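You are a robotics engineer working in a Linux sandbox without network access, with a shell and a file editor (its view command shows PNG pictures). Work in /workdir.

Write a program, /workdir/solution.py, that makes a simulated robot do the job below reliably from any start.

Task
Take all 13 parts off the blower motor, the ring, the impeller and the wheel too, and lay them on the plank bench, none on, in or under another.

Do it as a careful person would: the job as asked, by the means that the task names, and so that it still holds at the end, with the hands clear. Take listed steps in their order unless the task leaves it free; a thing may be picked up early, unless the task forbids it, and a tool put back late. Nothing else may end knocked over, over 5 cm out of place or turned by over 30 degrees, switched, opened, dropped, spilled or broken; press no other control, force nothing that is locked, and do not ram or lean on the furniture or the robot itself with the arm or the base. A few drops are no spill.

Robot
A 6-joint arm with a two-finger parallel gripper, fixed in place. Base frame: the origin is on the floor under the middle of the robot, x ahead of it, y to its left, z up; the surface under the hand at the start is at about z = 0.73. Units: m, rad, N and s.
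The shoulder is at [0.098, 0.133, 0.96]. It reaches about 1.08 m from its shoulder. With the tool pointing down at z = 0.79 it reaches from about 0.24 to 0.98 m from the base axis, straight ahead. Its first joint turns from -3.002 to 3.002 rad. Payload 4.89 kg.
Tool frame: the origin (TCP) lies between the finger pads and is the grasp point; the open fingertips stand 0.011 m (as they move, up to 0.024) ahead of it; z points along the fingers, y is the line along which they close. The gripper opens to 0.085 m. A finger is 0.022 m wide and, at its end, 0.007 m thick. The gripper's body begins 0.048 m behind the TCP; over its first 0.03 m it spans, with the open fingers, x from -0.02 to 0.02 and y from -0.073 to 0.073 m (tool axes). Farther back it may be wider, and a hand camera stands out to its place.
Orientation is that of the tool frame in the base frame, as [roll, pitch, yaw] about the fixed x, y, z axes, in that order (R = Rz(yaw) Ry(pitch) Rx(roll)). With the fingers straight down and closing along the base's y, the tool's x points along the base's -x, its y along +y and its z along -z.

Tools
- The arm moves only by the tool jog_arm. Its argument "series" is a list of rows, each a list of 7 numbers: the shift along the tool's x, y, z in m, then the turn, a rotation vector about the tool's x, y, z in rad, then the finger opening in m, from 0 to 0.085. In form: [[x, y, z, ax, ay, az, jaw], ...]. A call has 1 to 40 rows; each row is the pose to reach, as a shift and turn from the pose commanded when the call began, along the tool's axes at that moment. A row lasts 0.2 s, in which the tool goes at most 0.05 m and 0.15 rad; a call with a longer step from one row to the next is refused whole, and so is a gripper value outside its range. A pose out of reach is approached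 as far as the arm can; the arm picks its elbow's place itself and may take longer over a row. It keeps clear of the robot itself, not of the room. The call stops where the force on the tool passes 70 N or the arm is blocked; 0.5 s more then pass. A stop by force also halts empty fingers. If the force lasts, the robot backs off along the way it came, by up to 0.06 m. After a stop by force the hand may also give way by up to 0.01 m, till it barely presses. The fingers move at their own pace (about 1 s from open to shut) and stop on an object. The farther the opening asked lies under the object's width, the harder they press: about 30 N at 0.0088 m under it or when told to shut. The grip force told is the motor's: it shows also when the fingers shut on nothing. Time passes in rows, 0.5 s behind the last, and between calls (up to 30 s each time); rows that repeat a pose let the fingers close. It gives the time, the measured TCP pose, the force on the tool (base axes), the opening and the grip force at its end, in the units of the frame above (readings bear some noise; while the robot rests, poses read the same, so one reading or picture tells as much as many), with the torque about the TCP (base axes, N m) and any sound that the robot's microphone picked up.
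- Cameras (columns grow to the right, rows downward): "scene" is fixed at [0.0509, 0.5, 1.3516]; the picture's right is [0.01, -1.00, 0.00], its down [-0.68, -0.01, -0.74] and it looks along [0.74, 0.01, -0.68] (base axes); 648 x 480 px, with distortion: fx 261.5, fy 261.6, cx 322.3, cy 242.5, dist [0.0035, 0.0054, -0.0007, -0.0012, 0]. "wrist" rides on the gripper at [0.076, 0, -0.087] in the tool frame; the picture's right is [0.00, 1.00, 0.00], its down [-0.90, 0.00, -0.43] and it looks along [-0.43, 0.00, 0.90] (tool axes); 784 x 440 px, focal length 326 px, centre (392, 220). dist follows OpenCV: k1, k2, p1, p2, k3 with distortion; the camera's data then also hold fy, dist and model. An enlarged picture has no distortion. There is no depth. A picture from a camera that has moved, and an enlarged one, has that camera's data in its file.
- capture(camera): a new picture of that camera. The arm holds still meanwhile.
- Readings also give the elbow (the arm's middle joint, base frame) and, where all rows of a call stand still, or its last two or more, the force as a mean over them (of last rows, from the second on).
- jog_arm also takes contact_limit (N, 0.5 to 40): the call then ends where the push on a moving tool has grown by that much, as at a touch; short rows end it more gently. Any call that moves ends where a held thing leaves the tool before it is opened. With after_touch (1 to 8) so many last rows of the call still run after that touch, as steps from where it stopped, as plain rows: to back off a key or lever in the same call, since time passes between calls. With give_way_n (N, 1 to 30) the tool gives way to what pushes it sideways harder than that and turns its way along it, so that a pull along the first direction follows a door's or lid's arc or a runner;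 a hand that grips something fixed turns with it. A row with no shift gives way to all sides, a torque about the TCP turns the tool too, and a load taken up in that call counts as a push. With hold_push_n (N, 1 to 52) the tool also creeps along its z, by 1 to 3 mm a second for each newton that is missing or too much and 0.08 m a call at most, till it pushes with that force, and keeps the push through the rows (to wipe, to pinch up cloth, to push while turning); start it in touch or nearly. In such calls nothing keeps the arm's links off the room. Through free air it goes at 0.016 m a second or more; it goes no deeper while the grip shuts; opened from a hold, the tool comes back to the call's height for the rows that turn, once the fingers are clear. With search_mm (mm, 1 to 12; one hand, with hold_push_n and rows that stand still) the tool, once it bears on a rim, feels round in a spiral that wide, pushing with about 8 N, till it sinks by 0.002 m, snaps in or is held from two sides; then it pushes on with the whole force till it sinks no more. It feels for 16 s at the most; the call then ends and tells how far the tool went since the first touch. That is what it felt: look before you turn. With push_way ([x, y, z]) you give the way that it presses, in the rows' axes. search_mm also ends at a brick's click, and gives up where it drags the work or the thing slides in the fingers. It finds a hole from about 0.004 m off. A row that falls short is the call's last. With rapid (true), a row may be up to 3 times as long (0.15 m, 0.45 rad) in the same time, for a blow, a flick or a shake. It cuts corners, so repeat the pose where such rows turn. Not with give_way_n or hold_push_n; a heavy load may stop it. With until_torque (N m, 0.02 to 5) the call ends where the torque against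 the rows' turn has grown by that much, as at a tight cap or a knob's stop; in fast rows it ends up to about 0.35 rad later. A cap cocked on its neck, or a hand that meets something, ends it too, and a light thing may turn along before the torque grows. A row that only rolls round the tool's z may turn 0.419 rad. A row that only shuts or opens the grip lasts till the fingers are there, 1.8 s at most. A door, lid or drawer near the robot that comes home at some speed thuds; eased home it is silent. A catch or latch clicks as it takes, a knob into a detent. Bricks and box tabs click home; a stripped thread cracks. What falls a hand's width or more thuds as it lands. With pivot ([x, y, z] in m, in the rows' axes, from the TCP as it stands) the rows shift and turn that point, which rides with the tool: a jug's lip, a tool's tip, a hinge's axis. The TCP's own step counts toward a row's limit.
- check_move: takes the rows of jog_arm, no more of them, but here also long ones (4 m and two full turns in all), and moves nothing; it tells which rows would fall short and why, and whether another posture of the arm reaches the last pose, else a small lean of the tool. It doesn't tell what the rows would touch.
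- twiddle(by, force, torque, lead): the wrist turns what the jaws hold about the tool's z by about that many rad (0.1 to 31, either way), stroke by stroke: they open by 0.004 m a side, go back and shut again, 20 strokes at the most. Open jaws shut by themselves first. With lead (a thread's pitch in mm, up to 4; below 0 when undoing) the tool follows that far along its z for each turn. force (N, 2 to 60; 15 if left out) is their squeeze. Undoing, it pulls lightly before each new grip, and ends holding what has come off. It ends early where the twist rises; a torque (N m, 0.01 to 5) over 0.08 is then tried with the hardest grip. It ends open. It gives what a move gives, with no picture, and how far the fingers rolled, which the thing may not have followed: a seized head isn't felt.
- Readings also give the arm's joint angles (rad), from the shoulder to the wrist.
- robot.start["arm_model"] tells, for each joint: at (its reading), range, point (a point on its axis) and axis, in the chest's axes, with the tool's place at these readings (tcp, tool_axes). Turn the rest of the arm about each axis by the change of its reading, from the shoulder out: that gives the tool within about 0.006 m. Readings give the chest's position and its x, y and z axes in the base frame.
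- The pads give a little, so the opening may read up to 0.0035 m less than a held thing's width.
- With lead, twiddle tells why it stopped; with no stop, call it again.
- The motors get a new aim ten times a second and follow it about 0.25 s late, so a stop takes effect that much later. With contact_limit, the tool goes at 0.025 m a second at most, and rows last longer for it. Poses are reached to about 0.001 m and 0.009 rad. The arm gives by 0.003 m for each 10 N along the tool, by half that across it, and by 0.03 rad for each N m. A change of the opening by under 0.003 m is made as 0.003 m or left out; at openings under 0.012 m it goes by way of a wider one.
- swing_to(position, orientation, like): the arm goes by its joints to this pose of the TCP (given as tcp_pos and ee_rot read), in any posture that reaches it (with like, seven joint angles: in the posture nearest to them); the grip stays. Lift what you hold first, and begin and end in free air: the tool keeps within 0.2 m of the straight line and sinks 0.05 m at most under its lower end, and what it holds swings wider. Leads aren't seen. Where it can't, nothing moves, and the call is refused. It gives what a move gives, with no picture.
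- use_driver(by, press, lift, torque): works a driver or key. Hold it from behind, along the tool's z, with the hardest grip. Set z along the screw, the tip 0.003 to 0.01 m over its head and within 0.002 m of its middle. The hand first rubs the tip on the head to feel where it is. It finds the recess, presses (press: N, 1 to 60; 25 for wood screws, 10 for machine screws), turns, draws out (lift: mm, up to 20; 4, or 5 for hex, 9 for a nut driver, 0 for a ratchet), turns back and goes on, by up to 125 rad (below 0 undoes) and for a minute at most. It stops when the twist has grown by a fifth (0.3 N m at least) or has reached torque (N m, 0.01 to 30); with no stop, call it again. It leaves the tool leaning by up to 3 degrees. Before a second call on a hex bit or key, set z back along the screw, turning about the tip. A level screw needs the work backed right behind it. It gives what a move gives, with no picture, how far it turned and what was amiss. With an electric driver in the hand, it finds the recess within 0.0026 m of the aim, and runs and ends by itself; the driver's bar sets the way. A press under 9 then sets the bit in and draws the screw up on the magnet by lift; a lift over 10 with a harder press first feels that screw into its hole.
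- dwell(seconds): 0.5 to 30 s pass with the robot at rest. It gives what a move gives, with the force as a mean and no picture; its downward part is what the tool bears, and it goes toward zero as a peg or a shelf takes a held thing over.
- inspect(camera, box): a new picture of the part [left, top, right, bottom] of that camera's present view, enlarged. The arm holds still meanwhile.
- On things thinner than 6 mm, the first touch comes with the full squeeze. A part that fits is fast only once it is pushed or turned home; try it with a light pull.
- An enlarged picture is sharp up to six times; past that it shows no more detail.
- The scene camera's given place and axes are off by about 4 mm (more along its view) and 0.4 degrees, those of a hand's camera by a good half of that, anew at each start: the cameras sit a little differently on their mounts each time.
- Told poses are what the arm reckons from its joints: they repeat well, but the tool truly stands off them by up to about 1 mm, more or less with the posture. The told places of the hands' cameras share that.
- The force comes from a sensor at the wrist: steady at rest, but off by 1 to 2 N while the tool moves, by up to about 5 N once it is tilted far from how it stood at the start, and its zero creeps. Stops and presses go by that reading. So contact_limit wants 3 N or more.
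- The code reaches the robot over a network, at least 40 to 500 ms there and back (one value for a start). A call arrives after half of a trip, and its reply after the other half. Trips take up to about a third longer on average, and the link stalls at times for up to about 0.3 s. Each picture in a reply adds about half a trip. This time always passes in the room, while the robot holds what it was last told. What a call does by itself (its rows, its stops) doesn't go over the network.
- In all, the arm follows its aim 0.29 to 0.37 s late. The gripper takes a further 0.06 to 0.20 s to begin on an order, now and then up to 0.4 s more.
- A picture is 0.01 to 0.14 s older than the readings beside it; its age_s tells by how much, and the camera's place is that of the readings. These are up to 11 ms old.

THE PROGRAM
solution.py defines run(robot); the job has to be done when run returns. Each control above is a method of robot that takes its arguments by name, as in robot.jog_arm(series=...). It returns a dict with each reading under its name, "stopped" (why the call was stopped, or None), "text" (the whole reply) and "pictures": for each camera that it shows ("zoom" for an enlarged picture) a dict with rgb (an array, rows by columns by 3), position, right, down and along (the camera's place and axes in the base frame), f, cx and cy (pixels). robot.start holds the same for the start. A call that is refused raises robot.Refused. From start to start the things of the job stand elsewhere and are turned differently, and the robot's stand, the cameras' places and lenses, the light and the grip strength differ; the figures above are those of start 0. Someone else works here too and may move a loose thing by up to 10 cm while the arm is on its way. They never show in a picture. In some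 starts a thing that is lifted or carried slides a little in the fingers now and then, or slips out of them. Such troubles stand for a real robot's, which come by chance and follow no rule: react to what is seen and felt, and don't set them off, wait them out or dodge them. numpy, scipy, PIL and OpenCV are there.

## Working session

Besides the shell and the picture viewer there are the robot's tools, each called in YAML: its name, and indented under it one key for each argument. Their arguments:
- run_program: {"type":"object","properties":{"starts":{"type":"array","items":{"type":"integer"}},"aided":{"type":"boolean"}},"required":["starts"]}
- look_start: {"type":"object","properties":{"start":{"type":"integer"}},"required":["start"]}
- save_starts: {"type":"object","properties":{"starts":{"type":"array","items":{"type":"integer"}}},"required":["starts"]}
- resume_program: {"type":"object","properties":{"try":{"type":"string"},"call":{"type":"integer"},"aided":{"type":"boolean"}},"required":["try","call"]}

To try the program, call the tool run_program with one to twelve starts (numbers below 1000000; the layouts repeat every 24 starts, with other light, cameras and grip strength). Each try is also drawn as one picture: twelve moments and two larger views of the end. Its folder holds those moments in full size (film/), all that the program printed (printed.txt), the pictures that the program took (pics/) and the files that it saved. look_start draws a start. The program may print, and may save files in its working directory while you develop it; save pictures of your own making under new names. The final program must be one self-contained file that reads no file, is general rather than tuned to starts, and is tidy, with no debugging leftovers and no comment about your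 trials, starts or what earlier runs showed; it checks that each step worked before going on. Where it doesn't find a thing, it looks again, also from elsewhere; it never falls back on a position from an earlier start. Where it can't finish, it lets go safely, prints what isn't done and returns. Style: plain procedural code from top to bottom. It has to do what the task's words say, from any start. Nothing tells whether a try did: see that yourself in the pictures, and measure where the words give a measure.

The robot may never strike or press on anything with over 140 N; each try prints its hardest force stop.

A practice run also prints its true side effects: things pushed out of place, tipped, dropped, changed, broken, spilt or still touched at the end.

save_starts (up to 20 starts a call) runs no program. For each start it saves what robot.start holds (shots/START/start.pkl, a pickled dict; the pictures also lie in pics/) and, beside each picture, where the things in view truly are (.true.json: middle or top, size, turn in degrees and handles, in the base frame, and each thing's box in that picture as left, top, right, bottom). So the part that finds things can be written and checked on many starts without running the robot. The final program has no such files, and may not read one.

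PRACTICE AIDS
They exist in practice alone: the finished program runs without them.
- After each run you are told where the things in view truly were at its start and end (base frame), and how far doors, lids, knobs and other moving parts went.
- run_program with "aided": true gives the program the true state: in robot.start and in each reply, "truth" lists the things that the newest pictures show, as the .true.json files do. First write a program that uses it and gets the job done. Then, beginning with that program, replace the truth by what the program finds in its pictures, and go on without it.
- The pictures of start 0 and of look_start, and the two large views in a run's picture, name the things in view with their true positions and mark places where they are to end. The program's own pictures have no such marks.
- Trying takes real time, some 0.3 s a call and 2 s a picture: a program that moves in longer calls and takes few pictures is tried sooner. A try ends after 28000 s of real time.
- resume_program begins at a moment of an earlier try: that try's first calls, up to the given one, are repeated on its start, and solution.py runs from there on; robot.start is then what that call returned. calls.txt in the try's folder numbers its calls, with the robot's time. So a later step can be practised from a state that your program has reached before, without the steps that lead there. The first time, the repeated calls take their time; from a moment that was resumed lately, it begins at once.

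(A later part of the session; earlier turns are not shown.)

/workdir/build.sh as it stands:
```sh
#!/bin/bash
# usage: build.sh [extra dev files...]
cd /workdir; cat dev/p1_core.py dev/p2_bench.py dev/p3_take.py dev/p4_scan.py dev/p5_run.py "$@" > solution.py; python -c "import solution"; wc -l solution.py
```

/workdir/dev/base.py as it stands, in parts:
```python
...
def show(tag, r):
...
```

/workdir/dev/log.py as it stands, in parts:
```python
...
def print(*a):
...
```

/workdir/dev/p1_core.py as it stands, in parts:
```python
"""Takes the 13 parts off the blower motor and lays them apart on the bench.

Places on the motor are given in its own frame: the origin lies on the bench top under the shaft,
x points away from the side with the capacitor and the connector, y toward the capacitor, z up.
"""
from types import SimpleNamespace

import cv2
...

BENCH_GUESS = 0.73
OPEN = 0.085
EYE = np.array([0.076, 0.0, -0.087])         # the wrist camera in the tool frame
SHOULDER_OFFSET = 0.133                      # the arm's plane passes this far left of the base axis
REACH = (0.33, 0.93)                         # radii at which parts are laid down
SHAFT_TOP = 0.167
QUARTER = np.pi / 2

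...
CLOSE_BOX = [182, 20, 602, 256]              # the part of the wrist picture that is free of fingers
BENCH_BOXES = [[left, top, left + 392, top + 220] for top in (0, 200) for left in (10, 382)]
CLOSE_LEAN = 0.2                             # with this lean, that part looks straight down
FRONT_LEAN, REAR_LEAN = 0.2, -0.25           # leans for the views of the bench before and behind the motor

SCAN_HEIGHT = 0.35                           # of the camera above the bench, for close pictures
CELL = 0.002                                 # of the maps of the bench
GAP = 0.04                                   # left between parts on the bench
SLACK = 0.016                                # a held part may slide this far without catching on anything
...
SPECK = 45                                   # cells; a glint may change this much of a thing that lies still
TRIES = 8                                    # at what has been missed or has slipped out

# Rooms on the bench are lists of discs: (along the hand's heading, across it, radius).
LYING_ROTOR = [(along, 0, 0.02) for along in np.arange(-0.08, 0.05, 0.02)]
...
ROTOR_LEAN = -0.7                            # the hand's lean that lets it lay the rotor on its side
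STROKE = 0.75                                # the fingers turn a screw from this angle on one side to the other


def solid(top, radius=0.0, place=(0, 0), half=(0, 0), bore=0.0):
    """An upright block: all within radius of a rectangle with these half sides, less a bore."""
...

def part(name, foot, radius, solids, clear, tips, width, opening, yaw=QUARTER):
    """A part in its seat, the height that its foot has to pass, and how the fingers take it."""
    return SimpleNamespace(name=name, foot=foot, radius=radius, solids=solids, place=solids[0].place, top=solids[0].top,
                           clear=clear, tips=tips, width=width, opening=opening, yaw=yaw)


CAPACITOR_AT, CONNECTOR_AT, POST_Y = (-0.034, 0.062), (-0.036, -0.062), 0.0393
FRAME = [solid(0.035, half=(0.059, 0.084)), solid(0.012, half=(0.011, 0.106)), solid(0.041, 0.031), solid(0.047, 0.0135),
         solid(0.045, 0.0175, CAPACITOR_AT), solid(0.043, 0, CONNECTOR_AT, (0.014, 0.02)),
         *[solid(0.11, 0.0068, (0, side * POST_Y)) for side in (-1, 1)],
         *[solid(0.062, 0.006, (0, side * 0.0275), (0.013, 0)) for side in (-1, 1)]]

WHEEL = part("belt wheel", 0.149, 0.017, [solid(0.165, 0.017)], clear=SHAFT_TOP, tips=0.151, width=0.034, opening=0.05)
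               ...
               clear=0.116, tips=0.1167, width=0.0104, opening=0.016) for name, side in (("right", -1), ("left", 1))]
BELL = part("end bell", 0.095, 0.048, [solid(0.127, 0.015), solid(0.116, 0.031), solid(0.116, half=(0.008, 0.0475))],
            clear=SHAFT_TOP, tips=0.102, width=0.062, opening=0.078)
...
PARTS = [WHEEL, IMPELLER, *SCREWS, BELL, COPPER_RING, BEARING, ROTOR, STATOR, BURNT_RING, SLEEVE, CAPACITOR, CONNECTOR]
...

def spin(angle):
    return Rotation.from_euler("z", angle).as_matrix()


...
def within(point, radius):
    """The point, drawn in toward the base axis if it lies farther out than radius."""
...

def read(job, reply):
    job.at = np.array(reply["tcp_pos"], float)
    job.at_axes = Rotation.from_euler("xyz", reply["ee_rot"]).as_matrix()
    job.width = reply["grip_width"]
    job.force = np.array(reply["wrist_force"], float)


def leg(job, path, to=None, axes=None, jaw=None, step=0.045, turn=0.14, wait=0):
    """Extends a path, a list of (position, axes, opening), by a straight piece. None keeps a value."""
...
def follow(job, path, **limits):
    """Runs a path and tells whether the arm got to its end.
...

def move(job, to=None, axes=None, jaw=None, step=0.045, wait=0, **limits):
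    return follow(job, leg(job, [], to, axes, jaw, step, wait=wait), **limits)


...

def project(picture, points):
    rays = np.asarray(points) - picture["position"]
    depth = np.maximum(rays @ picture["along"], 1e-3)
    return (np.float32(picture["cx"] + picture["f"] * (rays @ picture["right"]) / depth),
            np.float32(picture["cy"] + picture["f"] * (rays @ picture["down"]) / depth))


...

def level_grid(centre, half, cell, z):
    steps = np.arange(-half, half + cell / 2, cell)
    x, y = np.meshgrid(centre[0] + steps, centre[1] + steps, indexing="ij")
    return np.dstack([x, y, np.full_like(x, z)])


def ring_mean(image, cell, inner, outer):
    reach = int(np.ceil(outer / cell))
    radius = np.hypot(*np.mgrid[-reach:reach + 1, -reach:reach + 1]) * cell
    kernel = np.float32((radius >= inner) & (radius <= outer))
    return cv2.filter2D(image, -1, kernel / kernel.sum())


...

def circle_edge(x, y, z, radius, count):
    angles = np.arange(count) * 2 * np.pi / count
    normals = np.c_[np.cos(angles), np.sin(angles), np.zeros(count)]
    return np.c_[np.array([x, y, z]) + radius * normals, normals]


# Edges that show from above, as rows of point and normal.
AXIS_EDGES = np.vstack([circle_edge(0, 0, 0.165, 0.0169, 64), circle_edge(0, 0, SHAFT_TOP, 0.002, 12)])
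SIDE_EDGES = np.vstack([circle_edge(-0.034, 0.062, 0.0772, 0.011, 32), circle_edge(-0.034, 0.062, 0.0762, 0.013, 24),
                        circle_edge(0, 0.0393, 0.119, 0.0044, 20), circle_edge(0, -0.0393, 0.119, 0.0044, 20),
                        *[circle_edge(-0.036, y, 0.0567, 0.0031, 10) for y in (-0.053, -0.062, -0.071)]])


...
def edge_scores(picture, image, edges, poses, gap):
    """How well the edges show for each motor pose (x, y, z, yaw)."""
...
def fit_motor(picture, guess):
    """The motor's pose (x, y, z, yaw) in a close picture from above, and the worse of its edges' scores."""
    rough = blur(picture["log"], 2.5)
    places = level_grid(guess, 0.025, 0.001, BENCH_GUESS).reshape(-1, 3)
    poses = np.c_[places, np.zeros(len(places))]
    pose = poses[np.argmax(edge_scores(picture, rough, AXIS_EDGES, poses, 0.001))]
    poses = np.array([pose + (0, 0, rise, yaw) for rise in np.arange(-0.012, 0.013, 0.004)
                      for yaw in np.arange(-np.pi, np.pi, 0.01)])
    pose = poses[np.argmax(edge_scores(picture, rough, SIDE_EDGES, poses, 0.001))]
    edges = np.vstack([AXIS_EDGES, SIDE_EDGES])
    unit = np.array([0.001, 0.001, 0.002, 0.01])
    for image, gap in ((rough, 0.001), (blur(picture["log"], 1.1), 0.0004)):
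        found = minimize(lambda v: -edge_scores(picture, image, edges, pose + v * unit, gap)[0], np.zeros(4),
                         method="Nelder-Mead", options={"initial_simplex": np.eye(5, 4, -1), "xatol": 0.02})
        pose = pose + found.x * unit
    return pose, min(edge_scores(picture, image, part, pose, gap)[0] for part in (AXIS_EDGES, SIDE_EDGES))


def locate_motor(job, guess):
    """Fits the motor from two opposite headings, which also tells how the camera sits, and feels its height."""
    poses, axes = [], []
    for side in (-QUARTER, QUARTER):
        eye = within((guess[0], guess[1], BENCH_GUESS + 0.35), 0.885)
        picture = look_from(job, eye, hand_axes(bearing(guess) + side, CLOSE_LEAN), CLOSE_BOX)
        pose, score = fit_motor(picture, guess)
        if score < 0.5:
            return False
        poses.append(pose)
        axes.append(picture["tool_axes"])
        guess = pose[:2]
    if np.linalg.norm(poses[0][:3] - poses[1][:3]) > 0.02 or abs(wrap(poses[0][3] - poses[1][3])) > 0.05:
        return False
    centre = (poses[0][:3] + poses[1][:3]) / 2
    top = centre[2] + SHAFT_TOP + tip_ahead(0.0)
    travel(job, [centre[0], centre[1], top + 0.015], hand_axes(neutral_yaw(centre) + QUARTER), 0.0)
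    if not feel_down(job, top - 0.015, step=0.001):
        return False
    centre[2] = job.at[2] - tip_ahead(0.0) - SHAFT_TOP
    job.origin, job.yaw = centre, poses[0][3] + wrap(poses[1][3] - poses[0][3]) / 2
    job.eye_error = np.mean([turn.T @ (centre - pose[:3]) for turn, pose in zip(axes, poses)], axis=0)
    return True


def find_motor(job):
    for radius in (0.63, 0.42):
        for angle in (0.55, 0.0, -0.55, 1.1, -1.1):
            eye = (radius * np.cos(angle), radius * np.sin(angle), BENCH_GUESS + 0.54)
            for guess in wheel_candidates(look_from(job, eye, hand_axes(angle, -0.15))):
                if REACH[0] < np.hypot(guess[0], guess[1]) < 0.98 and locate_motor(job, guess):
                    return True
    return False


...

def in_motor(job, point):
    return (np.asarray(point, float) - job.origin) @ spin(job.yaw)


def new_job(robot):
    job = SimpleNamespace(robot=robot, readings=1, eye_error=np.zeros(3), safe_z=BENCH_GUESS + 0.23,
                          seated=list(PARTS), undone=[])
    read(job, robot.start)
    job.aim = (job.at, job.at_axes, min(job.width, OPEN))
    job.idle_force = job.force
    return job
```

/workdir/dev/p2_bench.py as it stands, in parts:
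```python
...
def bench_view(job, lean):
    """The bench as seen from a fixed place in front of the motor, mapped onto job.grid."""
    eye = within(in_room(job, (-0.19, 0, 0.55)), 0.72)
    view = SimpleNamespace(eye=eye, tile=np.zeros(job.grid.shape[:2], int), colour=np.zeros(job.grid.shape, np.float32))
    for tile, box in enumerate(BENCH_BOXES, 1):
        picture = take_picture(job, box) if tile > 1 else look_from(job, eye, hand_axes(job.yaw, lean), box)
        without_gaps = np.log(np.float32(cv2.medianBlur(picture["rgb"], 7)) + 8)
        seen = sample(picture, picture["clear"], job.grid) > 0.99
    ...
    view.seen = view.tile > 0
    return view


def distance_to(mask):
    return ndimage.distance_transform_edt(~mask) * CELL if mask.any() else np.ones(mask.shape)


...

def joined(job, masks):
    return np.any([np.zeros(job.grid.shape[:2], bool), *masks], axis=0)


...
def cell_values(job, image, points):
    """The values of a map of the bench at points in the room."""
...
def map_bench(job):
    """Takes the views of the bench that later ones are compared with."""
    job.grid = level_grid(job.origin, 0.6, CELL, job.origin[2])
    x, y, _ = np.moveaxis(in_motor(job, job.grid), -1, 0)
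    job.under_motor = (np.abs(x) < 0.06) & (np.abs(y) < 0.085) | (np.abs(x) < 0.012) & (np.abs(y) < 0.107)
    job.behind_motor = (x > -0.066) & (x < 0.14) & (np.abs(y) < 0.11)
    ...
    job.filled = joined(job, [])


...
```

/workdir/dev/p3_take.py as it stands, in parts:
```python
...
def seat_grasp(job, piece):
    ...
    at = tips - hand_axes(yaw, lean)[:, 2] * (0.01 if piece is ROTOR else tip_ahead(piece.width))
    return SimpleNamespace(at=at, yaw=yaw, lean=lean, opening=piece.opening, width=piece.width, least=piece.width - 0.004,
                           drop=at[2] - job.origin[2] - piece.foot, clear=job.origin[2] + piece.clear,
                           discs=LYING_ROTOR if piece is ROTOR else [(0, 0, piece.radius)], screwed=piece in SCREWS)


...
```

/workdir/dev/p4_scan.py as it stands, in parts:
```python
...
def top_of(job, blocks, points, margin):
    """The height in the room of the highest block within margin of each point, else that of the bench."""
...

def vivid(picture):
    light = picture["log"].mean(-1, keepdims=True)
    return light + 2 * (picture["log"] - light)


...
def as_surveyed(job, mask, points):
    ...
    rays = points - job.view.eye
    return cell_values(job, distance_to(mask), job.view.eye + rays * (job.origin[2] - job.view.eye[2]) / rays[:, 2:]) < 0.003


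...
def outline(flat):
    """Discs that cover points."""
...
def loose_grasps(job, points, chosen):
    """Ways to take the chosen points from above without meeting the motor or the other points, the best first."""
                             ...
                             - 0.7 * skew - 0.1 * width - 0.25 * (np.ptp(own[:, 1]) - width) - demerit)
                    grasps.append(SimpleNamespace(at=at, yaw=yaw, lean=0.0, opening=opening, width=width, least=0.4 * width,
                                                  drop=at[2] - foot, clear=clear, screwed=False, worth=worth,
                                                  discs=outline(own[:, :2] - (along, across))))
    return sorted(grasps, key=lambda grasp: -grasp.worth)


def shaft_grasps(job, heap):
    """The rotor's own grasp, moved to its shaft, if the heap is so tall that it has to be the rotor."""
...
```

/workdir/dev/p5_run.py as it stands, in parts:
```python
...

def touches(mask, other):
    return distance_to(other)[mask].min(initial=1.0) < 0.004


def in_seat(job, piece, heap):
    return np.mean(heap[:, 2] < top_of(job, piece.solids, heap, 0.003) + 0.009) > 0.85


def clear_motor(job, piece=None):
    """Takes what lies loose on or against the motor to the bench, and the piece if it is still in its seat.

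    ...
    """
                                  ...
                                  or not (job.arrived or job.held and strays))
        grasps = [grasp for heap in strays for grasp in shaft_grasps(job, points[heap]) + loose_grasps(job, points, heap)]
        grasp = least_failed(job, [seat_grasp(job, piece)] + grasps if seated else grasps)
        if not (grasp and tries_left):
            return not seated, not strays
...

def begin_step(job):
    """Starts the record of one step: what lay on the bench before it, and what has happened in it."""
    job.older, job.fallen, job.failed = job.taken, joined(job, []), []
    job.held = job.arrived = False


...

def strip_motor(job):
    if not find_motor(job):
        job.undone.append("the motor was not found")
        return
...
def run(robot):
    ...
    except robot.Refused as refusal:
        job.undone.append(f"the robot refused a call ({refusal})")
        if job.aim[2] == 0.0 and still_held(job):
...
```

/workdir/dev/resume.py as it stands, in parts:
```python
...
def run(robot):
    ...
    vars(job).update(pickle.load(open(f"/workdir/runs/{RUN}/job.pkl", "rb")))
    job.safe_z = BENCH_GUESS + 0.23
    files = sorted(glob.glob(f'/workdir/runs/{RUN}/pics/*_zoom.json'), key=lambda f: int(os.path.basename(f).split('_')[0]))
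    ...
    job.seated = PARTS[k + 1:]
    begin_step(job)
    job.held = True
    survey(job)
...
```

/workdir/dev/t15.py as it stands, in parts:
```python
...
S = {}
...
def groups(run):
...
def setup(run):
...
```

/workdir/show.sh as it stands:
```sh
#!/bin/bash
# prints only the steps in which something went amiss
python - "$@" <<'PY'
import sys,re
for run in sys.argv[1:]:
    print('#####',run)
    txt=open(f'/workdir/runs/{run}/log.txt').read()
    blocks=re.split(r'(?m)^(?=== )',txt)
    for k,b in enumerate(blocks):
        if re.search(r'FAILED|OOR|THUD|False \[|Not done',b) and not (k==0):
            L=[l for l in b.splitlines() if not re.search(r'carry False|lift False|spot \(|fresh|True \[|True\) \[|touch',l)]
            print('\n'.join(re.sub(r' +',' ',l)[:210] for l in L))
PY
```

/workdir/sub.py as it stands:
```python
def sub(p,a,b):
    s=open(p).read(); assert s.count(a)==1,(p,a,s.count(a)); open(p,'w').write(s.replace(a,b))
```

View /workdir/pics/a.png

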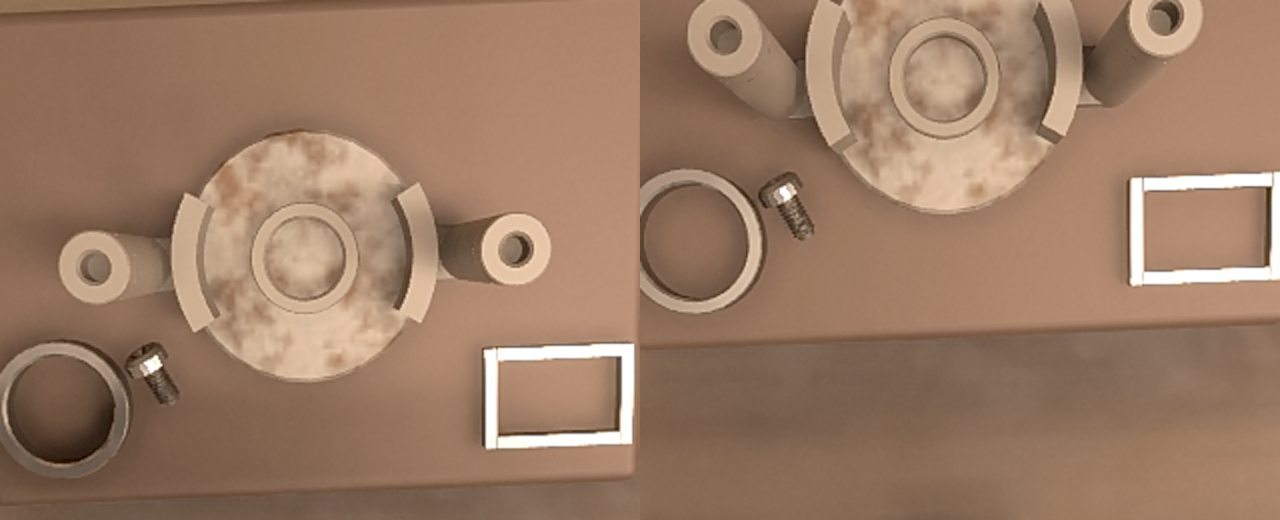

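```bash
cd /workdir && cp -r dev dev_bak_1224 && python - <<'E'
from sub import sub
p='dev/p1_core.py'
sub(p,'''def part(name, foot, radius, solids, clear, tips, width, opening, yaw=QUARTER):
    """A part in its seat, the height that its foot has to pass, and how the fingers take it."""
    return SimpleNamespace(name=name, foot=foot, radius=radius, solids=solids, place=solids[0].place, top=solids[0].top,
                           clear=clear, tips=tips, width=width, opening=opening, yaw=yaw)
''','''def part(name, foot, radius, solids, clear, tips, width, opening, yaw=QUARTER):
    """A part in its seat, the height that its foot has to pass, and how the fingers take it.

    The first solid is the highest that the fingers could hold. However far the part slides down in
    them, it has to be clear when it moves sideways.
    """
    return SimpleNamespace(name=name, foot=foot, radius=radius, solids=solids, place=solids[0].place,
                           clear=clear + max(solids[0].top - tips - SLACK, 0.0),
                           tips=tips, width=width, opening=opening, yaw=yaw)
''')
sub(p,'[solid(0.127, 0.015), solid(0.116, 0.031), solid','[solid(0.116, 0.031), solid(0.127, 0.015), solid')
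p='dev/p5_run.py'
sub(p,'''def in_seat(job, piece, heap):
    return np.mean(heap[:, 2] < top_of(job, piece.solids, heap, 0.003) + 0.009) > 0.85
''','''def in_seat(job, piece, heap):
    """Whether a heap of points lies within the room that the piece fills in its seat."""
    top = top_of(job, piece.solids, heap, 0.003)
    return np.mean((top > job.origin[2]) & (heap[:, 2] < top + 0.009)) > 0.85
''')
E
grep -n "\.top" dev/p*.py; python - <<'E'
import sys; sys.path.insert(0,'/workdir/dev')
from t15 import *
job,front=setup('020_start12')
print([(p.name,round(p.clear,3)) for p in S['PARTS']])
S['begin_step'](job)
S['edge_points']=lambda job,p: np.zeros((0,3))
S['look_from']=lambda *a: None
try:
    pts=S['scan'](job,job.origin); print(pts.shape)
    print(S['heaps'](pts, ~S['as_surveyed'](job,job.foreign,pts)))
except Exception as e:
    import traceback; traceback.print_exc()
E
awk 'length>120{print FILENAME": "FNR": "length}' dev/p?_*.py
```

```text
dev/p1_core.py:61:                           clear=clear + max(solids[0].top - tips - SLACK, 0.0),
dev/p4_scan.py:12:        height = np.maximum(height, block.top * inside)
[('belt wheel', 0.167), ('impeller', 0.168), ('right bell screw', 0.116), ('left bell screw', 0.116), ('end bell', 0.167), ('copper wire ring', 0.167), ('shaft bearing', 0.167), ('rotor', 0.116), ('stator', 0.077), ('burnt wire ring', 0.062), ('bronze sleeve', 0.05), ('capacitor', 0.062), ('connector block', 0.043)]
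(0, 3)
[]
dev/p1_core.py: 66: 121
dev/p3_take.py: 11: 122
dev/p4_scan.py: 77: 125
dev/p4_scan.py: 166: 124
dev/p5_run.py: 33: 122
```

```bash
cd /workdir && python - <<'E'
from sub import sub
p='dev/p1_core.py'
sub(p,'''"""Takes the 13 parts off the blower motor and lays them apart on the bench.

Places on the motor''','''"""Takes the 13 parts off the blower motor and lays them apart on the bench.

The wrist camera finds the motor and maps the bench. The parts come off from the top down; each is
set down by touch on a free place, and a new look at the bench shows that it lies there. A part that
is missed or slips out is looked for in close stereo pictures and picked up where it lies.

Places on the motor''')
sub(p,'''BENCH_GUESS = 0.73
OPEN = 0.085
''','''BENCH_GUESS = 0.73                           # the bench's height, till it has been felt
OPEN = 0.085
''')
sub(p,'''SHAFT_TOP = 0.167
QUARTER''','''QUARTER''')
sub(p,'''BENCH_BOXES = [[left, top, left + 392, top + 220] for top in (0, 200) for left in (10, 382)]
CLOSE_LEAN = 0.2                             # with this lean, that part looks straight down
''','''CLOSE_LEAN = 0.2                             # with this lean, that part looks straight down

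# The bench is viewed in four enlarged quarters of the wrist picture, so that a screw shows.
BENCH_BOXES = [[left, top, left + 392, top + 220] for top in (0, 200) for left in (10, 382)]
''')
sub(p,'''TRIES = 8                                    # at what has been missed or has slipped out
''','''TRIES = 8                                    # at what has been missed or has slipped out
STROKE = 0.75                                # the fingers turn a screw from this angle on one side to the other
''')
sub(p,'''STROKE = 0.75                                # the fingers turn a screw from this angle on one side to the other


def solid''','''

# ---------------------------------------------------------------- the motor and its parts

def solid''')
sub(p,'''CAPACITOR_AT, CONNECTOR_AT, POST_Y = (-0.034, 0.062), (-0.036, -0.062), 0.0393
FRAME = [solid(0.035, half=(0.059, 0.084)), solid(0.012, half=(0.011, 0.106)), solid(0.041, 0.031), solid(0.047, 0.0135),
         solid(0.045, 0.0175, CAPACITOR_AT), solid(0.043, 0, CONNECTOR_AT, (0.014, 0.02)),
         *[solid(0.11, 0.0068, (0, side * POST_Y)) for side in (-1, 1)],
         *[solid(0.062, 0.006, (0, side * 0.0275), (0.013, 0)) for side in (-1, 1)]]
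''','''SHAFT_TOP, POST_Y = 0.167, 0.0393
CAPACITOR_AT, CONNECTOR_AT = (-0.034, 0.062), (-0.036, -0.062)
FRAME = [solid(0.035, half=(0.059, 0.084)), solid(0.012, half=(0.011, 0.106)),                # base and feet
         solid(0.041, 0.031), solid(0.047, 0.0135),                                           # bosses
         solid(0.045, 0.0175, CAPACITOR_AT), solid(0.043, 0, CONNECTOR_AT, (0.014, 0.02)),    # sockets
         *[solid(0.11, 0.0068, (0, side * POST_Y)) for side in (-1, 1)],                      # posts
         *[solid(0.062, 0.006, (0, side * 0.0275), (0.013, 0)) for side in (-1, 1)]]          # cradle
''')
sub(p,'''def spin(angle):
''','''def spin(angle):
    """The turn about the vertical by an angle."""
''')
sub(p,'''def read(job, reply):
''','''def read(job, reply):
    """Notes the readings of a reply."""
''')
sub(p,'''def move(job, to=None, axes=None, jaw=None, step=0.045, wait=0, **limits):
    return follow(job, leg(job, [], to, axes, jaw, step, wait=wait), **limits)
''','''def move(job, to=None, jaw=None, step=0.045, wait=0, **limits):
    """Shifts the tool in a straight line, and tells whether it got there."""
    return follow(job, leg(job, [], to, jaw=jaw, step=step, wait=wait), **limits)
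''')
sub(p,'''def project(picture, points):
''','''def project(picture, points):
    """The columns and rows at which points in the room show."""
''')
sub(p,'''def level_grid(centre, half, cell, z):
''','''def level_grid(centre, half, cell, z):
    """A square of points at one height."""
''')
sub(p,'''def ring_mean(image, cell, inner, outer):
''','''def ring_mean(image, cell, inner, outer):
    """The mean over a ring round each cell."""
''')
sub(p,'''def circle_edge(x, y, z, radius, count):
''','''def circle_edge(x, y, z, radius, count):
    """Points on a level circle, each with its normal."""
''')
sub(p,'''# Edges that show from above, as rows of point and normal.
AXIS_EDGES = np.vstack([circle_edge(0, 0, 0.165, 0.0169, 64), circle_edge(0, 0, SHAFT_TOP, 0.002, 12)])
SIDE_EDGES = np.vstack([circle_edge(-0.034, 0.062, 0.0772, 0.011, 32), circle_edge(-0.034, 0.062, 0.0762, 0.013, 24),
                        circle_edge(0, 0.0393, 0.119, 0.0044, 20), circle_edge(0, -0.0393, 0.119, 0.0044, 20),
                        *[circle_edge(-0.036, y, 0.0567, 0.0031, 10) for y in (-0.053, -0.062, -0.071)]])
''','''# Edges that show from above: of the wheel and the shaft; of the capacitor, the screws and the terminals.
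AXIS_EDGES = np.vstack([circle_edge(0, 0, 0.165, 0.0169, 64), circle_edge(0, 0, SHAFT_TOP, 0.002, 12)])
SIDE_EDGES = np.vstack([circle_edge(*CAPACITOR_AT, 0.0772, 0.011, 32), circle_edge(*CAPACITOR_AT, 0.0762, 0.013, 24),
                        *[circle_edge(0, y, 0.119, 0.0044, 20) for y in (POST_Y, -POST_Y)],
                        *[circle_edge(CONNECTOR_AT[0], CONNECTOR_AT[1] + y, 0.0567, 0.0031, 10)
                          for y in (0.009, 0, -0.009)]])
''')
sub(p,'''for part in (AXIS_EDGES, SIDE_EDGES))''','''for group in (AXIS_EDGES, SIDE_EDGES))''')
sub(p,'''edge_scores(picture, image, part, pose, gap)[0]''','''edge_scores(picture, image, group, pose, gap)[0]''')
sub(p,'''        eye = within((guess[0], guess[1], BENCH_GUESS + 0.35), 0.885)''','''        eye = within((guess[0], guess[1], BENCH_GUESS + SCAN_HEIGHT), 0.885)''')
sub(p,'''def find_motor(job):
''','''def find_motor(job):
    """Looks over the bench from one place after another till the motor is found."""
''')
sub(p,'''def in_motor(job, point):
''','''def in_motor(job, point):
    """A point of the base frame in the motor's frame."""
''')
sub(p,'''

def new_job(robot):
    job = SimpleNamespace(robot=robot, readings=1, eye_error=np.zeros(3), safe_z=BENCH_GUESS + 0.23,
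                          seated=list(PARTS), undone=[])
    read(job, robot.start)
    job.aim = (job.at, job.at_axes, min(job.width, OPEN))
    job.idle_force = job.force
    return job
''','')
s=open(p).read().replace('job.safe_z','SAFE_Z').replace('''OPEN = 0.085
''','''SAFE_Z = BENCH_GUESS + 0.23                  # the empty hand travels at this height or above
OPEN = 0.085
''')
open(p,'w').write(s)

p='dev/p2_bench.py'
sub(p,'''    """The bench as seen from a fixed place in front of the motor, mapped onto job.grid."""''',
'''    """The bench as seen from a fixed place in front of the motor, less the planks' gaps, mapped onto job.grid."""''')
sub(p,'''def distance_to(mask):
''','''def distance_to(mask):
    """A map of the distances to the nearest cell of a mask."""
''')
sub(p,'''def joined(job, masks):
''','''def joined(job, masks):
    """The cells of the bench that are in any of the masks."""
''')
sub(p,'''    """Takes the views of the bench that later ones are compared with."""''',
'''    """Takes the views of the bench that later ones are compared with.

    Of its cells, "foreign" hold other things, "taken" are seen to hold anything, and "filled" were given to a part.
    """''')

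p='dev/p3_take.py'
s=open(p).read().replace('job.safe_z','SAFE_Z'); open(p,'w').write(s)
sub(p,'''    return SimpleNamespace(at=at, yaw=yaw, lean=lean, opening=piece.opening, width=piece.width, least=piece.width - 0.004,
                           drop=at[2] - job.origin[2] - piece.foot, clear=job.origin[2] + piece.clear,
''','''    return SimpleNamespace(at=at, yaw=yaw, lean=lean,
                           opening=piece.opening, width=piece.width, least=piece.width - 0.004,
                           drop=at[2] - job.origin[2] - piece.foot, clear=job.origin[2] + piece.clear,
''')

p='dev/p4_scan.py'
sub(p,'''def vivid(picture):
''','''def vivid(picture):
    """The picture with its colours made stronger."""
''')
sub(p,'''    return cell_values(job, distance_to(mask), job.view.eye + rays * (job.origin[2] - job.view.eye[2]) / rays[:, 2:]) < 0.003
''','''    on_bench = job.view.eye + rays * (job.origin[2] - job.view.eye[2]) / rays[:, 2:]
    return cell_values(job, distance_to(mask), on_bench) < 0.003
''')
sub(p,'''                    grasps.append(SimpleNamespace(at=at, yaw=yaw, lean=0.0, opening=opening, width=width, least=0.4 * width,
                                                  drop=at[2] - foot, clear=clear, screwed=False, worth=worth,
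                                                  discs=outline(own[:, :2] - (along, across))))
''','''                    grasps.append(SimpleNamespace(at=at, yaw=yaw, lean=0.0, opening=opening, width=width,
                                                  least=0.4 * width, drop=at[2] - foot, clear=clear, screwed=False,
                                                  discs=outline(own[:, :2] - (along, across)), worth=worth))
''')

p='dev/p5_run.py'
sub(p,'''def touches(mask, other):
''','''def touches(mask, other):
    """Whether two masks of the bench meet."""
''')
sub(p,'''        grasps = [grasp for heap in strays for grasp in shaft_grasps(job, points[heap]) + loose_grasps(job, points, heap)]
''','''        grasps = [grasp for heap in strays
                  for grasp in shaft_grasps(job, points[heap]) + loose_grasps(job, points, heap)]
''')
sub(p,'''def begin_step(job):
    """Starts the record of one step: what lay on the bench before it, and what has happened in it."""
    job.older, job.fallen, job.failed = job.taken, joined(job, []), []
    job.held = job.arrived = False
''','''def new_job(robot):
    """The record of the job. The motor's pose and the maps of the bench are added once they are known."""
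    job = SimpleNamespace(robot=robot, readings=1, eye_error=np.zeros(3), seated=list(PARTS), undone=[],
                          step="the search for the motor")
    read(job, robot.start)
    job.aim = (job.at, job.at_axes, min(job.width, OPEN))
    job.idle_force = job.force
    return job


def begin_step(job, step):
    """Starts the record of one step.

    older: what lay on the bench before it. fallen: what has dropped there in it. failed: the grasps that
    came to nothing. held, arrived: whether a part has been in the fingers, and has reached the bench.
    """
    job.step, job.older, job.fallen, job.failed = step, job.taken, joined(job, []), []
    job.held = job.arrived = False
''')
sub(p,'''    begin_step(job)
    job.seated.remove(piece)''','''    begin_step(job, f"the move of the {piece.name}")
    job.seated.remove(piece)''')
sub(p,'''def strip_motor(job):
''','''def strip_motor(job):
    """Finds the motor, takes its parts off in turn, and checks the motor and the bench at the end."""
''')
sub(p,'''    begin_step(job)
    if not clear_motor''','''    begin_step(job, "the last check")
    if not clear_motor''')
sub(p,'''f"the robot refused a call ({refusal})"''','''f"{job.step} was broken off, as the robot refused a call ({refusal})"''')
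E
sed -i 's/    job.safe_z = .*//; s/begin_step(job)/begin_step(job, "")/' dev/resume.py
grep -n "move(job" dev/p?_*.py | grep -v "def move" | cut -c1-170; awk 'length>120{print FILENAME": "FNR": "length}' dev/p?_*.py; ./build.sh; python -m pyflakes solution.py 2>&1 | head; python - <<'E'
import re,ast
s=open('/workdir/solution.py').read()
t=ast.parse(s)
names=[n.name for n in t.body if isinstance(n,ast.FunctionDef)]+[x.id for n in t.body if isinstance(n,ast.Assign) for tg in n.targets for x in ast.walk(tg) if isinstance(x,ast.Name)]
print([n for n in names if len(re.findall(r'\b'+n+r'\b',s))<2])
E
```

```text
dev/p1_core.py:243:    return not move(job, [None, None, z], step=step, contact_limit=limit)
dev/p3_take.py:30:            move(job, job.at + (0, 0, 0.0007))
dev/p3_take.py:40:            move(job, [job.at[0], job.at[1], None], wait=1)
dev/p3_take.py:48:        move(job, jaw=0.0)
dev/p3_take.py:75:        if move(job, [None, None, height + 0.006], step=0.001, wait=1, contact_limit=5) and job.at[2] > height + 0.004:
dev/p3_take.py:82:    move(job, wait=4)
dev/p3_take.py:90:        if move(job, [None, None, grasp.clear + SLACK + grasp.drop], step=0.01, contact_limit=12):
1026 solution.py
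python3.13: No module named pyflakes
['run']
```

```bash
cd /workdir && ./build.sh dev/log.py dev/inject.py
```

```text
1144 solution.py
```

run_program:
  starts: [110,111,112,115,116,117]

```text
start 110: the program ran to its end; ended at 991 s after 420 calls; force stops 0; side effects: none; picture: runs/023_start110/film.png
truly, at the start (base frame, m): plank bench top [0.7, 0.06, 0.73], turned -90.0 degrees; burnt wire ring middle [0.73, 0.55, 0.777], turned -90.0 degrees; round stator middle [0.73, 0.55, 0.805], turned -90.0 degrees; aluminium end bell middle [0.73, 0.55, 0.841], turned -90.0 degrees; bell screw middle [0.73, 0.59, 0.842], turned -90.0 degrees; black impeller middle [0.73, 0.55, 0.872], turned -90.0 degrees; rusty belt wheel middle [0.73, 0.55, 0.887], turned -90.0 degrees; old white capacitor middle [0.696, 0.612, 0.787], turned -90.0 degrees; beige connector block middle [0.694, 0.488, 0.776], turned -90.0 degrees; cross screwdriver middle [0.724, 0.339, 0.745], turned 111.0 degrees
truly, at the end (base frame, m): plank bench top [0.7, 0.06, 0.73], turned -90.0 degrees; bronze sleeve middle [0.37, 0.801, 0.74], turned -69.0 degrees; burnt wire ring middle [0.589, 0.3, 0.736], turned -90.0 degrees; round stator middle [0.479, 0.32, 0.75], turned -89.0 degrees; cage rotor middle [0.451, 0.23, 0.746], turned 101.0 degrees; shaft bearing middle [0.515, 0.546, 0.733], turned -106.0 degrees; aluminium end bell middle [0.638, 0.19, 0.746], turned -90.0 degrees; copper wire ring middle [0.37, 0.661, 0.736], turned -98.0 degrees; bell screw middle [0.44, 0.79, 0.738], turned 124.0 degrees; bell screw middle [0.369, 0.741, 0.738], turned 116.0 degrees; black impeller middle [0.617, 0.549, 0.737], turned -89.0 degrees; rusty belt wheel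 middle [0.389, 0.35, 0.738], turned -90.0 degrees; old white capacitor middle [0.389, 0.431, 0.752], turned -90.0 degrees; beige connector block middle [0.439, 0.721, 0.741], turned -90.0 degrees
All 13 parts lie apart on the bench.
END 990.9

start 111: the program ran to its end; ended at 1028 s after 440 calls; force stops 0; side effects: none; picture: runs/023_start111/film.png
truly, at the start (base frame, m): plank bench top [0.6, -0.09, 0.73], turned -90.0 degrees; burnt wire ring middle [0.63, 0.4, 0.777], turned -90.0 degrees; round stator middle [0.63, 0.4, 0.805], turned -90.0 degrees; aluminium end bell middle [0.63, 0.4, 0.841], turned -90.0 degrees; bell screw middle [0.63, 0.36, 0.842], turned -90.0 degrees; black impeller middle [0.63, 0.4, 0.872], turned -90.0 degrees; rusty belt wheel middle [0.63, 0.4, 0.887], turned -90.0 degrees; old white capacitor middle [0.596, 0.462, 0.787], turned -90.0 degrees; beige connector block middle [0.594, 0.338, 0.776], turned -90.0 degrees; cross screwdriver middle [0.523, 0.184, 0.745], turned 121.0 degrees
truly, at the end (base frame, m): 
All 13 parts lie apart on the bench.
END 1026.6

start 112: the program ran to its end; ended at 1119 s after 480 calls; force stops 0; side effects: none; picture: runs/023_start112/film.png
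truly, at the start (base frame, m): plank bench top [0.7, 0.06, 0.73], turned -90.0 degrees; burnt wire ring middle [0.73, 0.55, 0.777], turned -90.0 degrees; round stator middle [0.73, 0.55, 0.805], turned -90.0 degrees; aluminium end bell middle [0.73, 0.55, 0.841], turned -90.0 degrees; black impeller middle [0.73, 0.55, 0.872], turned -90.0 degrees; rusty belt wheel middle [0.73, 0.55, 0.887], turned -90.0 degrees; old white capacitor middle [0.696, 0.612, 0.787], turned -90.0 degrees; beige connector block middle [0.694, 0.488, 0.776], turned -90.0 degrees
truly, at the end (base frame, m): plank bench top [0.7, 0.06, 0.73], turned -90.0 degrees; bronze sleeve middle [0.45, 0.589, 0.74], turned -89.0 degrees; burnt wire ring middle [0.409, 0.279, 0.736], turned -45.0 degrees; round stator middle [0.529, 0.746, 0.75], turned -137.0 degrees; cage rotor middle [0.469, 0.185, 0.746], turned -92.0 degrees; shaft bearing middle [0.499, 0.381, 0.733], turned -52.0 degrees; aluminium end bell middle [0.4, 0.5, 0.746], turned -90.0 degrees; copper wire ring middle [0.62, 0.38, 0.736], turned -90.0 degrees; bell screw middle [0.46, 0.789, 0.738], turned 114.0 degrees; bell screw middle [0.62, 0.259, 0.738], turned 116.0 degrees; black impeller middle [0.38, 0.38, 0.737], turned -105.0 degrees; rusty belt wheel middle [0.473, 0.665, 0.738], turned -94.0 degrees; old white capacitor middle [0.502, 0.447, 0.743], turned -45.0 degrees; beige connector block middle [0.594, 0.616, 0.741], turned -85.0 degrees
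All 13 parts lie apart on the bench.
END 1118.0

start 115: the program ran to its end; ended at 1025 s after 460 calls; force stops 0; side effects: bm bell on the floor; picture: runs/023_start115/film.png
truly, at the start (base frame, m): plank bench top [0.7, 0.01, 0.73], turned -90.0 degrees; burnt wire ring middle [0.73, 0.5, 0.777], turned -90.0 degrees; round stator middle [0.73, 0.5, 0.805], turned -90.0 degrees; aluminium end bell middle [0.73, 0.5, 0.841], turned -90.0 degrees; black impeller middle [0.73, 0.5, 0.872], turned -90.0 degrees; rusty belt wheel middle [0.73, 0.5, 0.887], turned -90.0 degrees; old white capacitor middle [0.696, 0.562, 0.787], turned -90.0 degrees; beige connector block middle [0.694, 0.438, 0.776], turned -90.0 degrees
truly, at the end (base frame, m): plank bench top [0.7, 0.01, 0.73], turned -90.0 degrees; bronze sleeve middle [0.539, 0.161, 0.74], turned -91.0 degrees; burnt wire ring middle [0.48, 0.329, 0.736], turned -90.0 degrees; round stator middle [0.409, 0.471, 0.75], turned -91.0 degrees; cage rotor middle [0.44, 0.247, 0.746], turned -93.0 degrees; shaft bearing middle [0.4, 0.38, 0.733], turned -90.0 degrees; copper wire ring middle [0.4, 0.62, 0.736], turned -90.0 degrees; bell screw middle [0.4, 0.311, 0.738], turned 124.0 degrees; bell screw middle [0.629, 0.496, 0.734], turned -165.0 degrees; black impeller middle [0.479, 0.76, 0.737], turned -90.0 degrees; rusty belt wheel middle [0.399, 0.708, 0.738], turned -90.0 degrees; old white capacitor middle [0.48, 0.67, 0.752], turned -90.0 degrees; beige connector block middle [0.589, 0.553, 0.741], turned -85.0 degrees
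Not done: the end bell slipped out and was not seen again; not all parts can be seen to lie apart.
END 1023.8

start 116: the program ran to its end; ended at 1008 s after 407 calls; force stops 0; side effects: none; picture: runs/023_start116/film.png
truly, at the start (base frame, m): plank bench top [0.6, -0.04, 0.73], turned -90.0 degrees; burnt wire ring middle [0.63, 0.45, 0.777], turned -90.0 degrees; round stator middle [0.63, 0.45, 0.805], turned -90.0 degrees; aluminium end bell middle [0.63, 0.45, 0.841], turned -90.0 degrees; black impeller middle [0.63, 0.45, 0.872], turned -90.0 degrees; rusty belt wheel middle [0.63, 0.45, 0.887], turned -90.0 degrees; old white capacitor middle [0.596, 0.512, 0.787], turned -90.0 degrees; beige connector block middle [0.594, 0.388, 0.776], turned -90.0 degrees
truly, at the end (base frame, m): plank bench top [0.6, -0.04, 0.73], turned -90.0 degrees; bronze sleeve middle [0.4, 0.66, 0.74], turned -90.0 degrees; burnt wire ring middle [0.46, 0.338, 0.736], turned -92.0 degrees; round stator middle [0.49, 0.16, 0.75], turned -90.0 degrees; cage rotor middle [0.363, 0.442, 0.746], turned -82.0 degrees; shaft bearing middle [0.431, 0.729, 0.733], turned -136.0 degrees; aluminium end bell middle [0.34, 0.581, 0.746], turned -90.0 degrees; copper wire ring middle [0.57, 0.681, 0.736], turned -90.0 degrees; bell screw middle [0.37, 0.709, 0.738], turned 23.0 degrees; bell screw middle [0.311, 0.67, 0.738], turned 114.0 degrees; black impeller middle [0.34, 0.23, 0.737], turned -72.0 degrees; rusty belt wheel middle [0.499, 0.74, 0.738], turned -90.0 degrees; old white capacitor middle [0.469, 0.67, 0.752], turned -90.0 degrees; beige connector block middle [0.51, 0.61, 0.741], turned -90.0 degrees
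All 13 parts lie apart on the bench.
END 1007.5

start 117: the program ran to its end; ended at 730 s after 242 calls; force stops 0; side effects: none; picture: runs/023_start117/film.png
truly, at the start (base frame, m): plank bench top [0.6, -0.04, 0.73], turned -90.0 degrees; burnt wire ring middle [0.63, 0.45, 0.777], turned -90.0 degrees; round stator middle [0.63, 0.45, 0.805], turned -90.0 degrees; aluminium end bell middle [0.63, 0.45, 0.841], turned -90.0 degrees; bell screw middle [0.63, 0.49, 0.842], turned -90.0 degrees; bell screw middle [0.63, 0.41, 0.842], turned -90.0 degrees; black impeller middle [0.63, 0.45, 0.872], turned -90.0 degrees; rusty belt wheel middle [0.63, 0.45, 0.887], turned -90.0 degrees; old white capacitor middle [0.596, 0.512, 0.787], turned -90.0 degrees; beige connector block middle [0.594, 0.388, 0.776], turned -90.0 degrees
truly, at the end (base frame, m): plank bench top [0.6, -0.04, 0.73], turned -90.0 degrees; bronze sleeve middle [0.34, 0.76, 0.74], turned -90.0 degrees; burnt wire ring middle [0.31, 0.49, 0.736], turned -90.0 degrees; round stator middle [0.57, 0.64, 0.75], turned -90.0 degrees; cage rotor middle [0.34, 0.322, 0.746], turned -87.0 degrees; shaft bearing middle [0.489, 0.691, 0.733], turned -90.0 degrees; aluminium end bell middle [0.34, 0.6, 0.746], turned -90.0 degrees; copper wire ring middle [0.42, 0.731, 0.736], turned -90.0 degrees; bell screw middle [0.579, 0.72, 0.738], turned 75.0 degrees; bell screw middle [0.519, 0.741, 0.738], turned 116.0 degrees; black impeller middle [0.4, 0.18, 0.737], turned -89.0 degrees; rusty belt wheel middle [0.311, 0.229, 0.738], turned -89.0 degrees; old white capacitor middle [0.474, 0.532, 0.752], turned -49.0 degrees; beige connector block middle [0.339, 0.411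, 0.741], turned -90.0 degrees
All 13 parts lie apart on the bench.
END 727.3
```

```bash
cd /workdir; ./show.sh 023_start115 | grep -A14 "== end bell" | cut -c1-200; grep -h -E "INJECT|LEFT" runs/023_start115/log.txt | wc -l; python - <<'E'
import cv2,glob,numpy as np
ims=[cv2.imread(sorted(glob.glob(f'/workdir/runs/{r}/survey*.png'))[-1]) for r in ('023_start111','023_start115')]
cv2.imwrite('/workdir/pics/a.png',np.hstack(ims))
E
```

```text
== end bell
 466 stop [-0.0777 -0.0002 0.2083] 0.0705 [0.6 1.1 0.6] THUD
 468 stop [-0.0777 -0.0002 0.2083] 0.0 [0.6 1.1 0.6] THUD
 468 INJECT carry [-0.0777 -0.0002 0.2083]
 TRANSFER FAILED arrived False fallen []
 491 scan5 [(356, [[-132, -92], [-218, -156], [7, 17]]), (42, [[-104, -98], [-12, 3], [5, 10]])]
506 take_hold False [0.0004 0.0002 0.1208] 0.0525 [-0.2 1.2 1.5]
 TRANSFER FAILED arrived False fallen []
 524 scan6 [(318, [[-133, -92], [-217, -160], [4, 11]]), (46, [[-104, -96], [-11, -2], [4, 9]])]
539 take_hold False [ 0. -0. 0.1207] 0.0525 [0.6 1.4 1.4]
 TRANSFER FAILED arrived False fallen []
 558 scan7 [(340, [[-132, -90], [-216, -158], [5, 15]]), (29, [[-102, -97], [-11, -6], [4, 9]])]
572 take_hold False [0.0001 0.0003 0.1206] 0.0525 [-0.3 2.6 1. ]
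 TRANSFER FAILED arrived False fallen []
 591 scan8 [(331, [[-133, -92], [-217, -159], [4, 11]]), (38, [[-102, -97], [-11, -5], [4, 8]])]
7
```

View /workdir/pics/a.png

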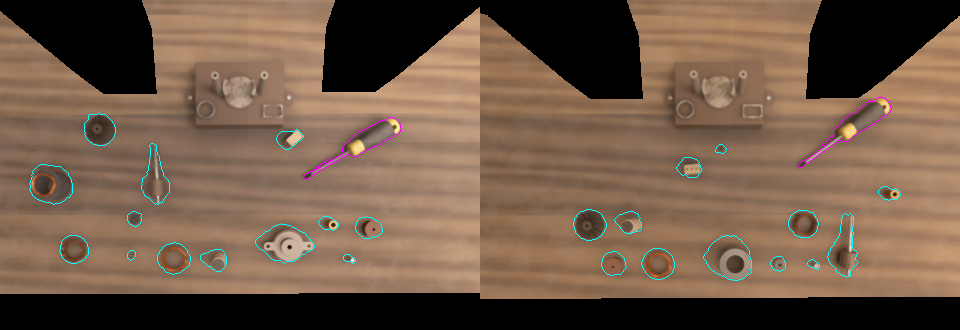

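```bash
cd /workdir && ./show.sh 023_start111 | grep -A12 "== stator" | cut -c1-200; python - <<'E'
import sys; sys.path.insert(0,'/workdir/dev')
from t15 import *
G=groups('023_start111')
a=cv2.imread(G[-1][1]['file']); b=cv2.imread(G[-1][0]['file'])
cv2.imwrite('/workdir/pics/a.png', np.hstack([b,a])[100:])
E
```

```text
== stator
 720 INJECT carry [-0.1301 -0.0004 0.1214]
 TRANSFER FAILED arrived True fallen [(1224, [-0.169, 0.011])]
 741 scan9 [(348, [[-142, -108], [-218, -155], [6, 13]]), (47, [[-104, -90], [163, 166], [16, 18]])]
 752 scan10 [(1002, [[-208, -92], [145, 174], [10, 32]]), (968, [[-198, -146], [-28, 29], [6, 38]]), (541, [[-288, -260], [-140, -46], [14, 29]]), (395, [[-158, -117], [-196, -128], [4, 10]]), (152, [
 loose [-0.1721 0.0009 0.0249] yaw 0.04 w 0.0588 op 0.0850 worth 0.0123 drop 0.025 clear 0.050
== burnt wire ring
 824 INJECT carry [-0.2386 0.0167 0.0485]
 TRANSFER FAILED arrived True fallen [(576, [-0.175, 0.012])]
 846 scan11 [(333, [[-141, -90], [-217, -159], [4, 9]]), (44, [[-103, -91], [163, 166], [15, 16]])]
 857 scan12 [(1001, [[-208, -92], [145, 173], [9, 32]]), (674, [[-295, -260], [-137, -45], [12, 32]]), (663, [[-200, -154], [-13, 32], [6, 12]]), (364, [[-160, -119], [-192, -128], [4, 11]]), (171, [[
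 loose [-0.1769 0.0092 0.0228] yaw 0.35 w 0.0460 op 0.0740 worth 0.0111 drop 0.023 clear 0.050
== connector block
```

View /workdir/pics/a.png

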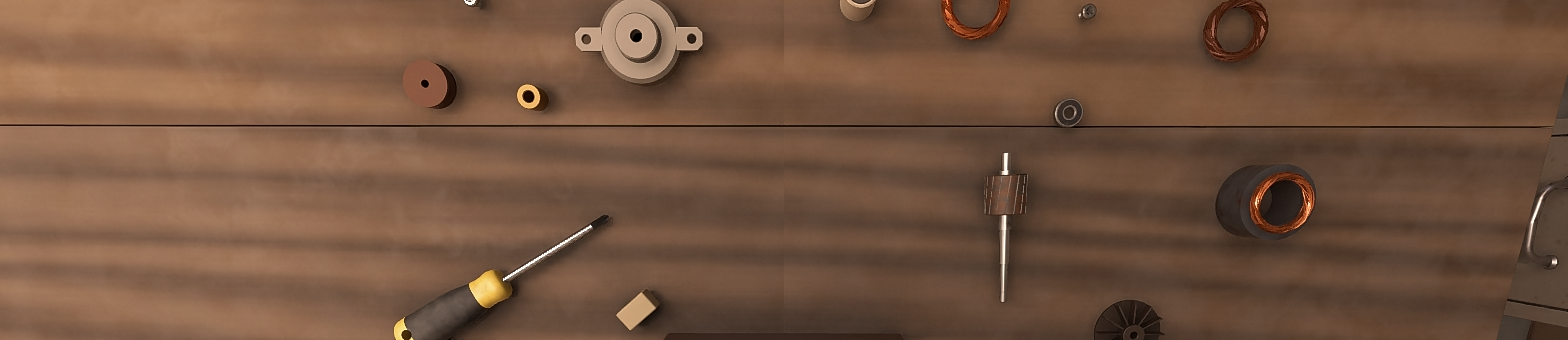

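```bash
cd /workdir && ./build.sh && grep -n -i -E "open\(|pickle|print|debug|inject|trial|start [0-9]" solution.py; md5sum solution.py
```

```text
1026 solution.py
1026:    print("Not done: " + "; ".join(job.undone) + "." if job.undone else "All 13 parts lie apart on the bench.")
e5bf7be8561d30b7507ba3990e0e53e3  solution.py
```

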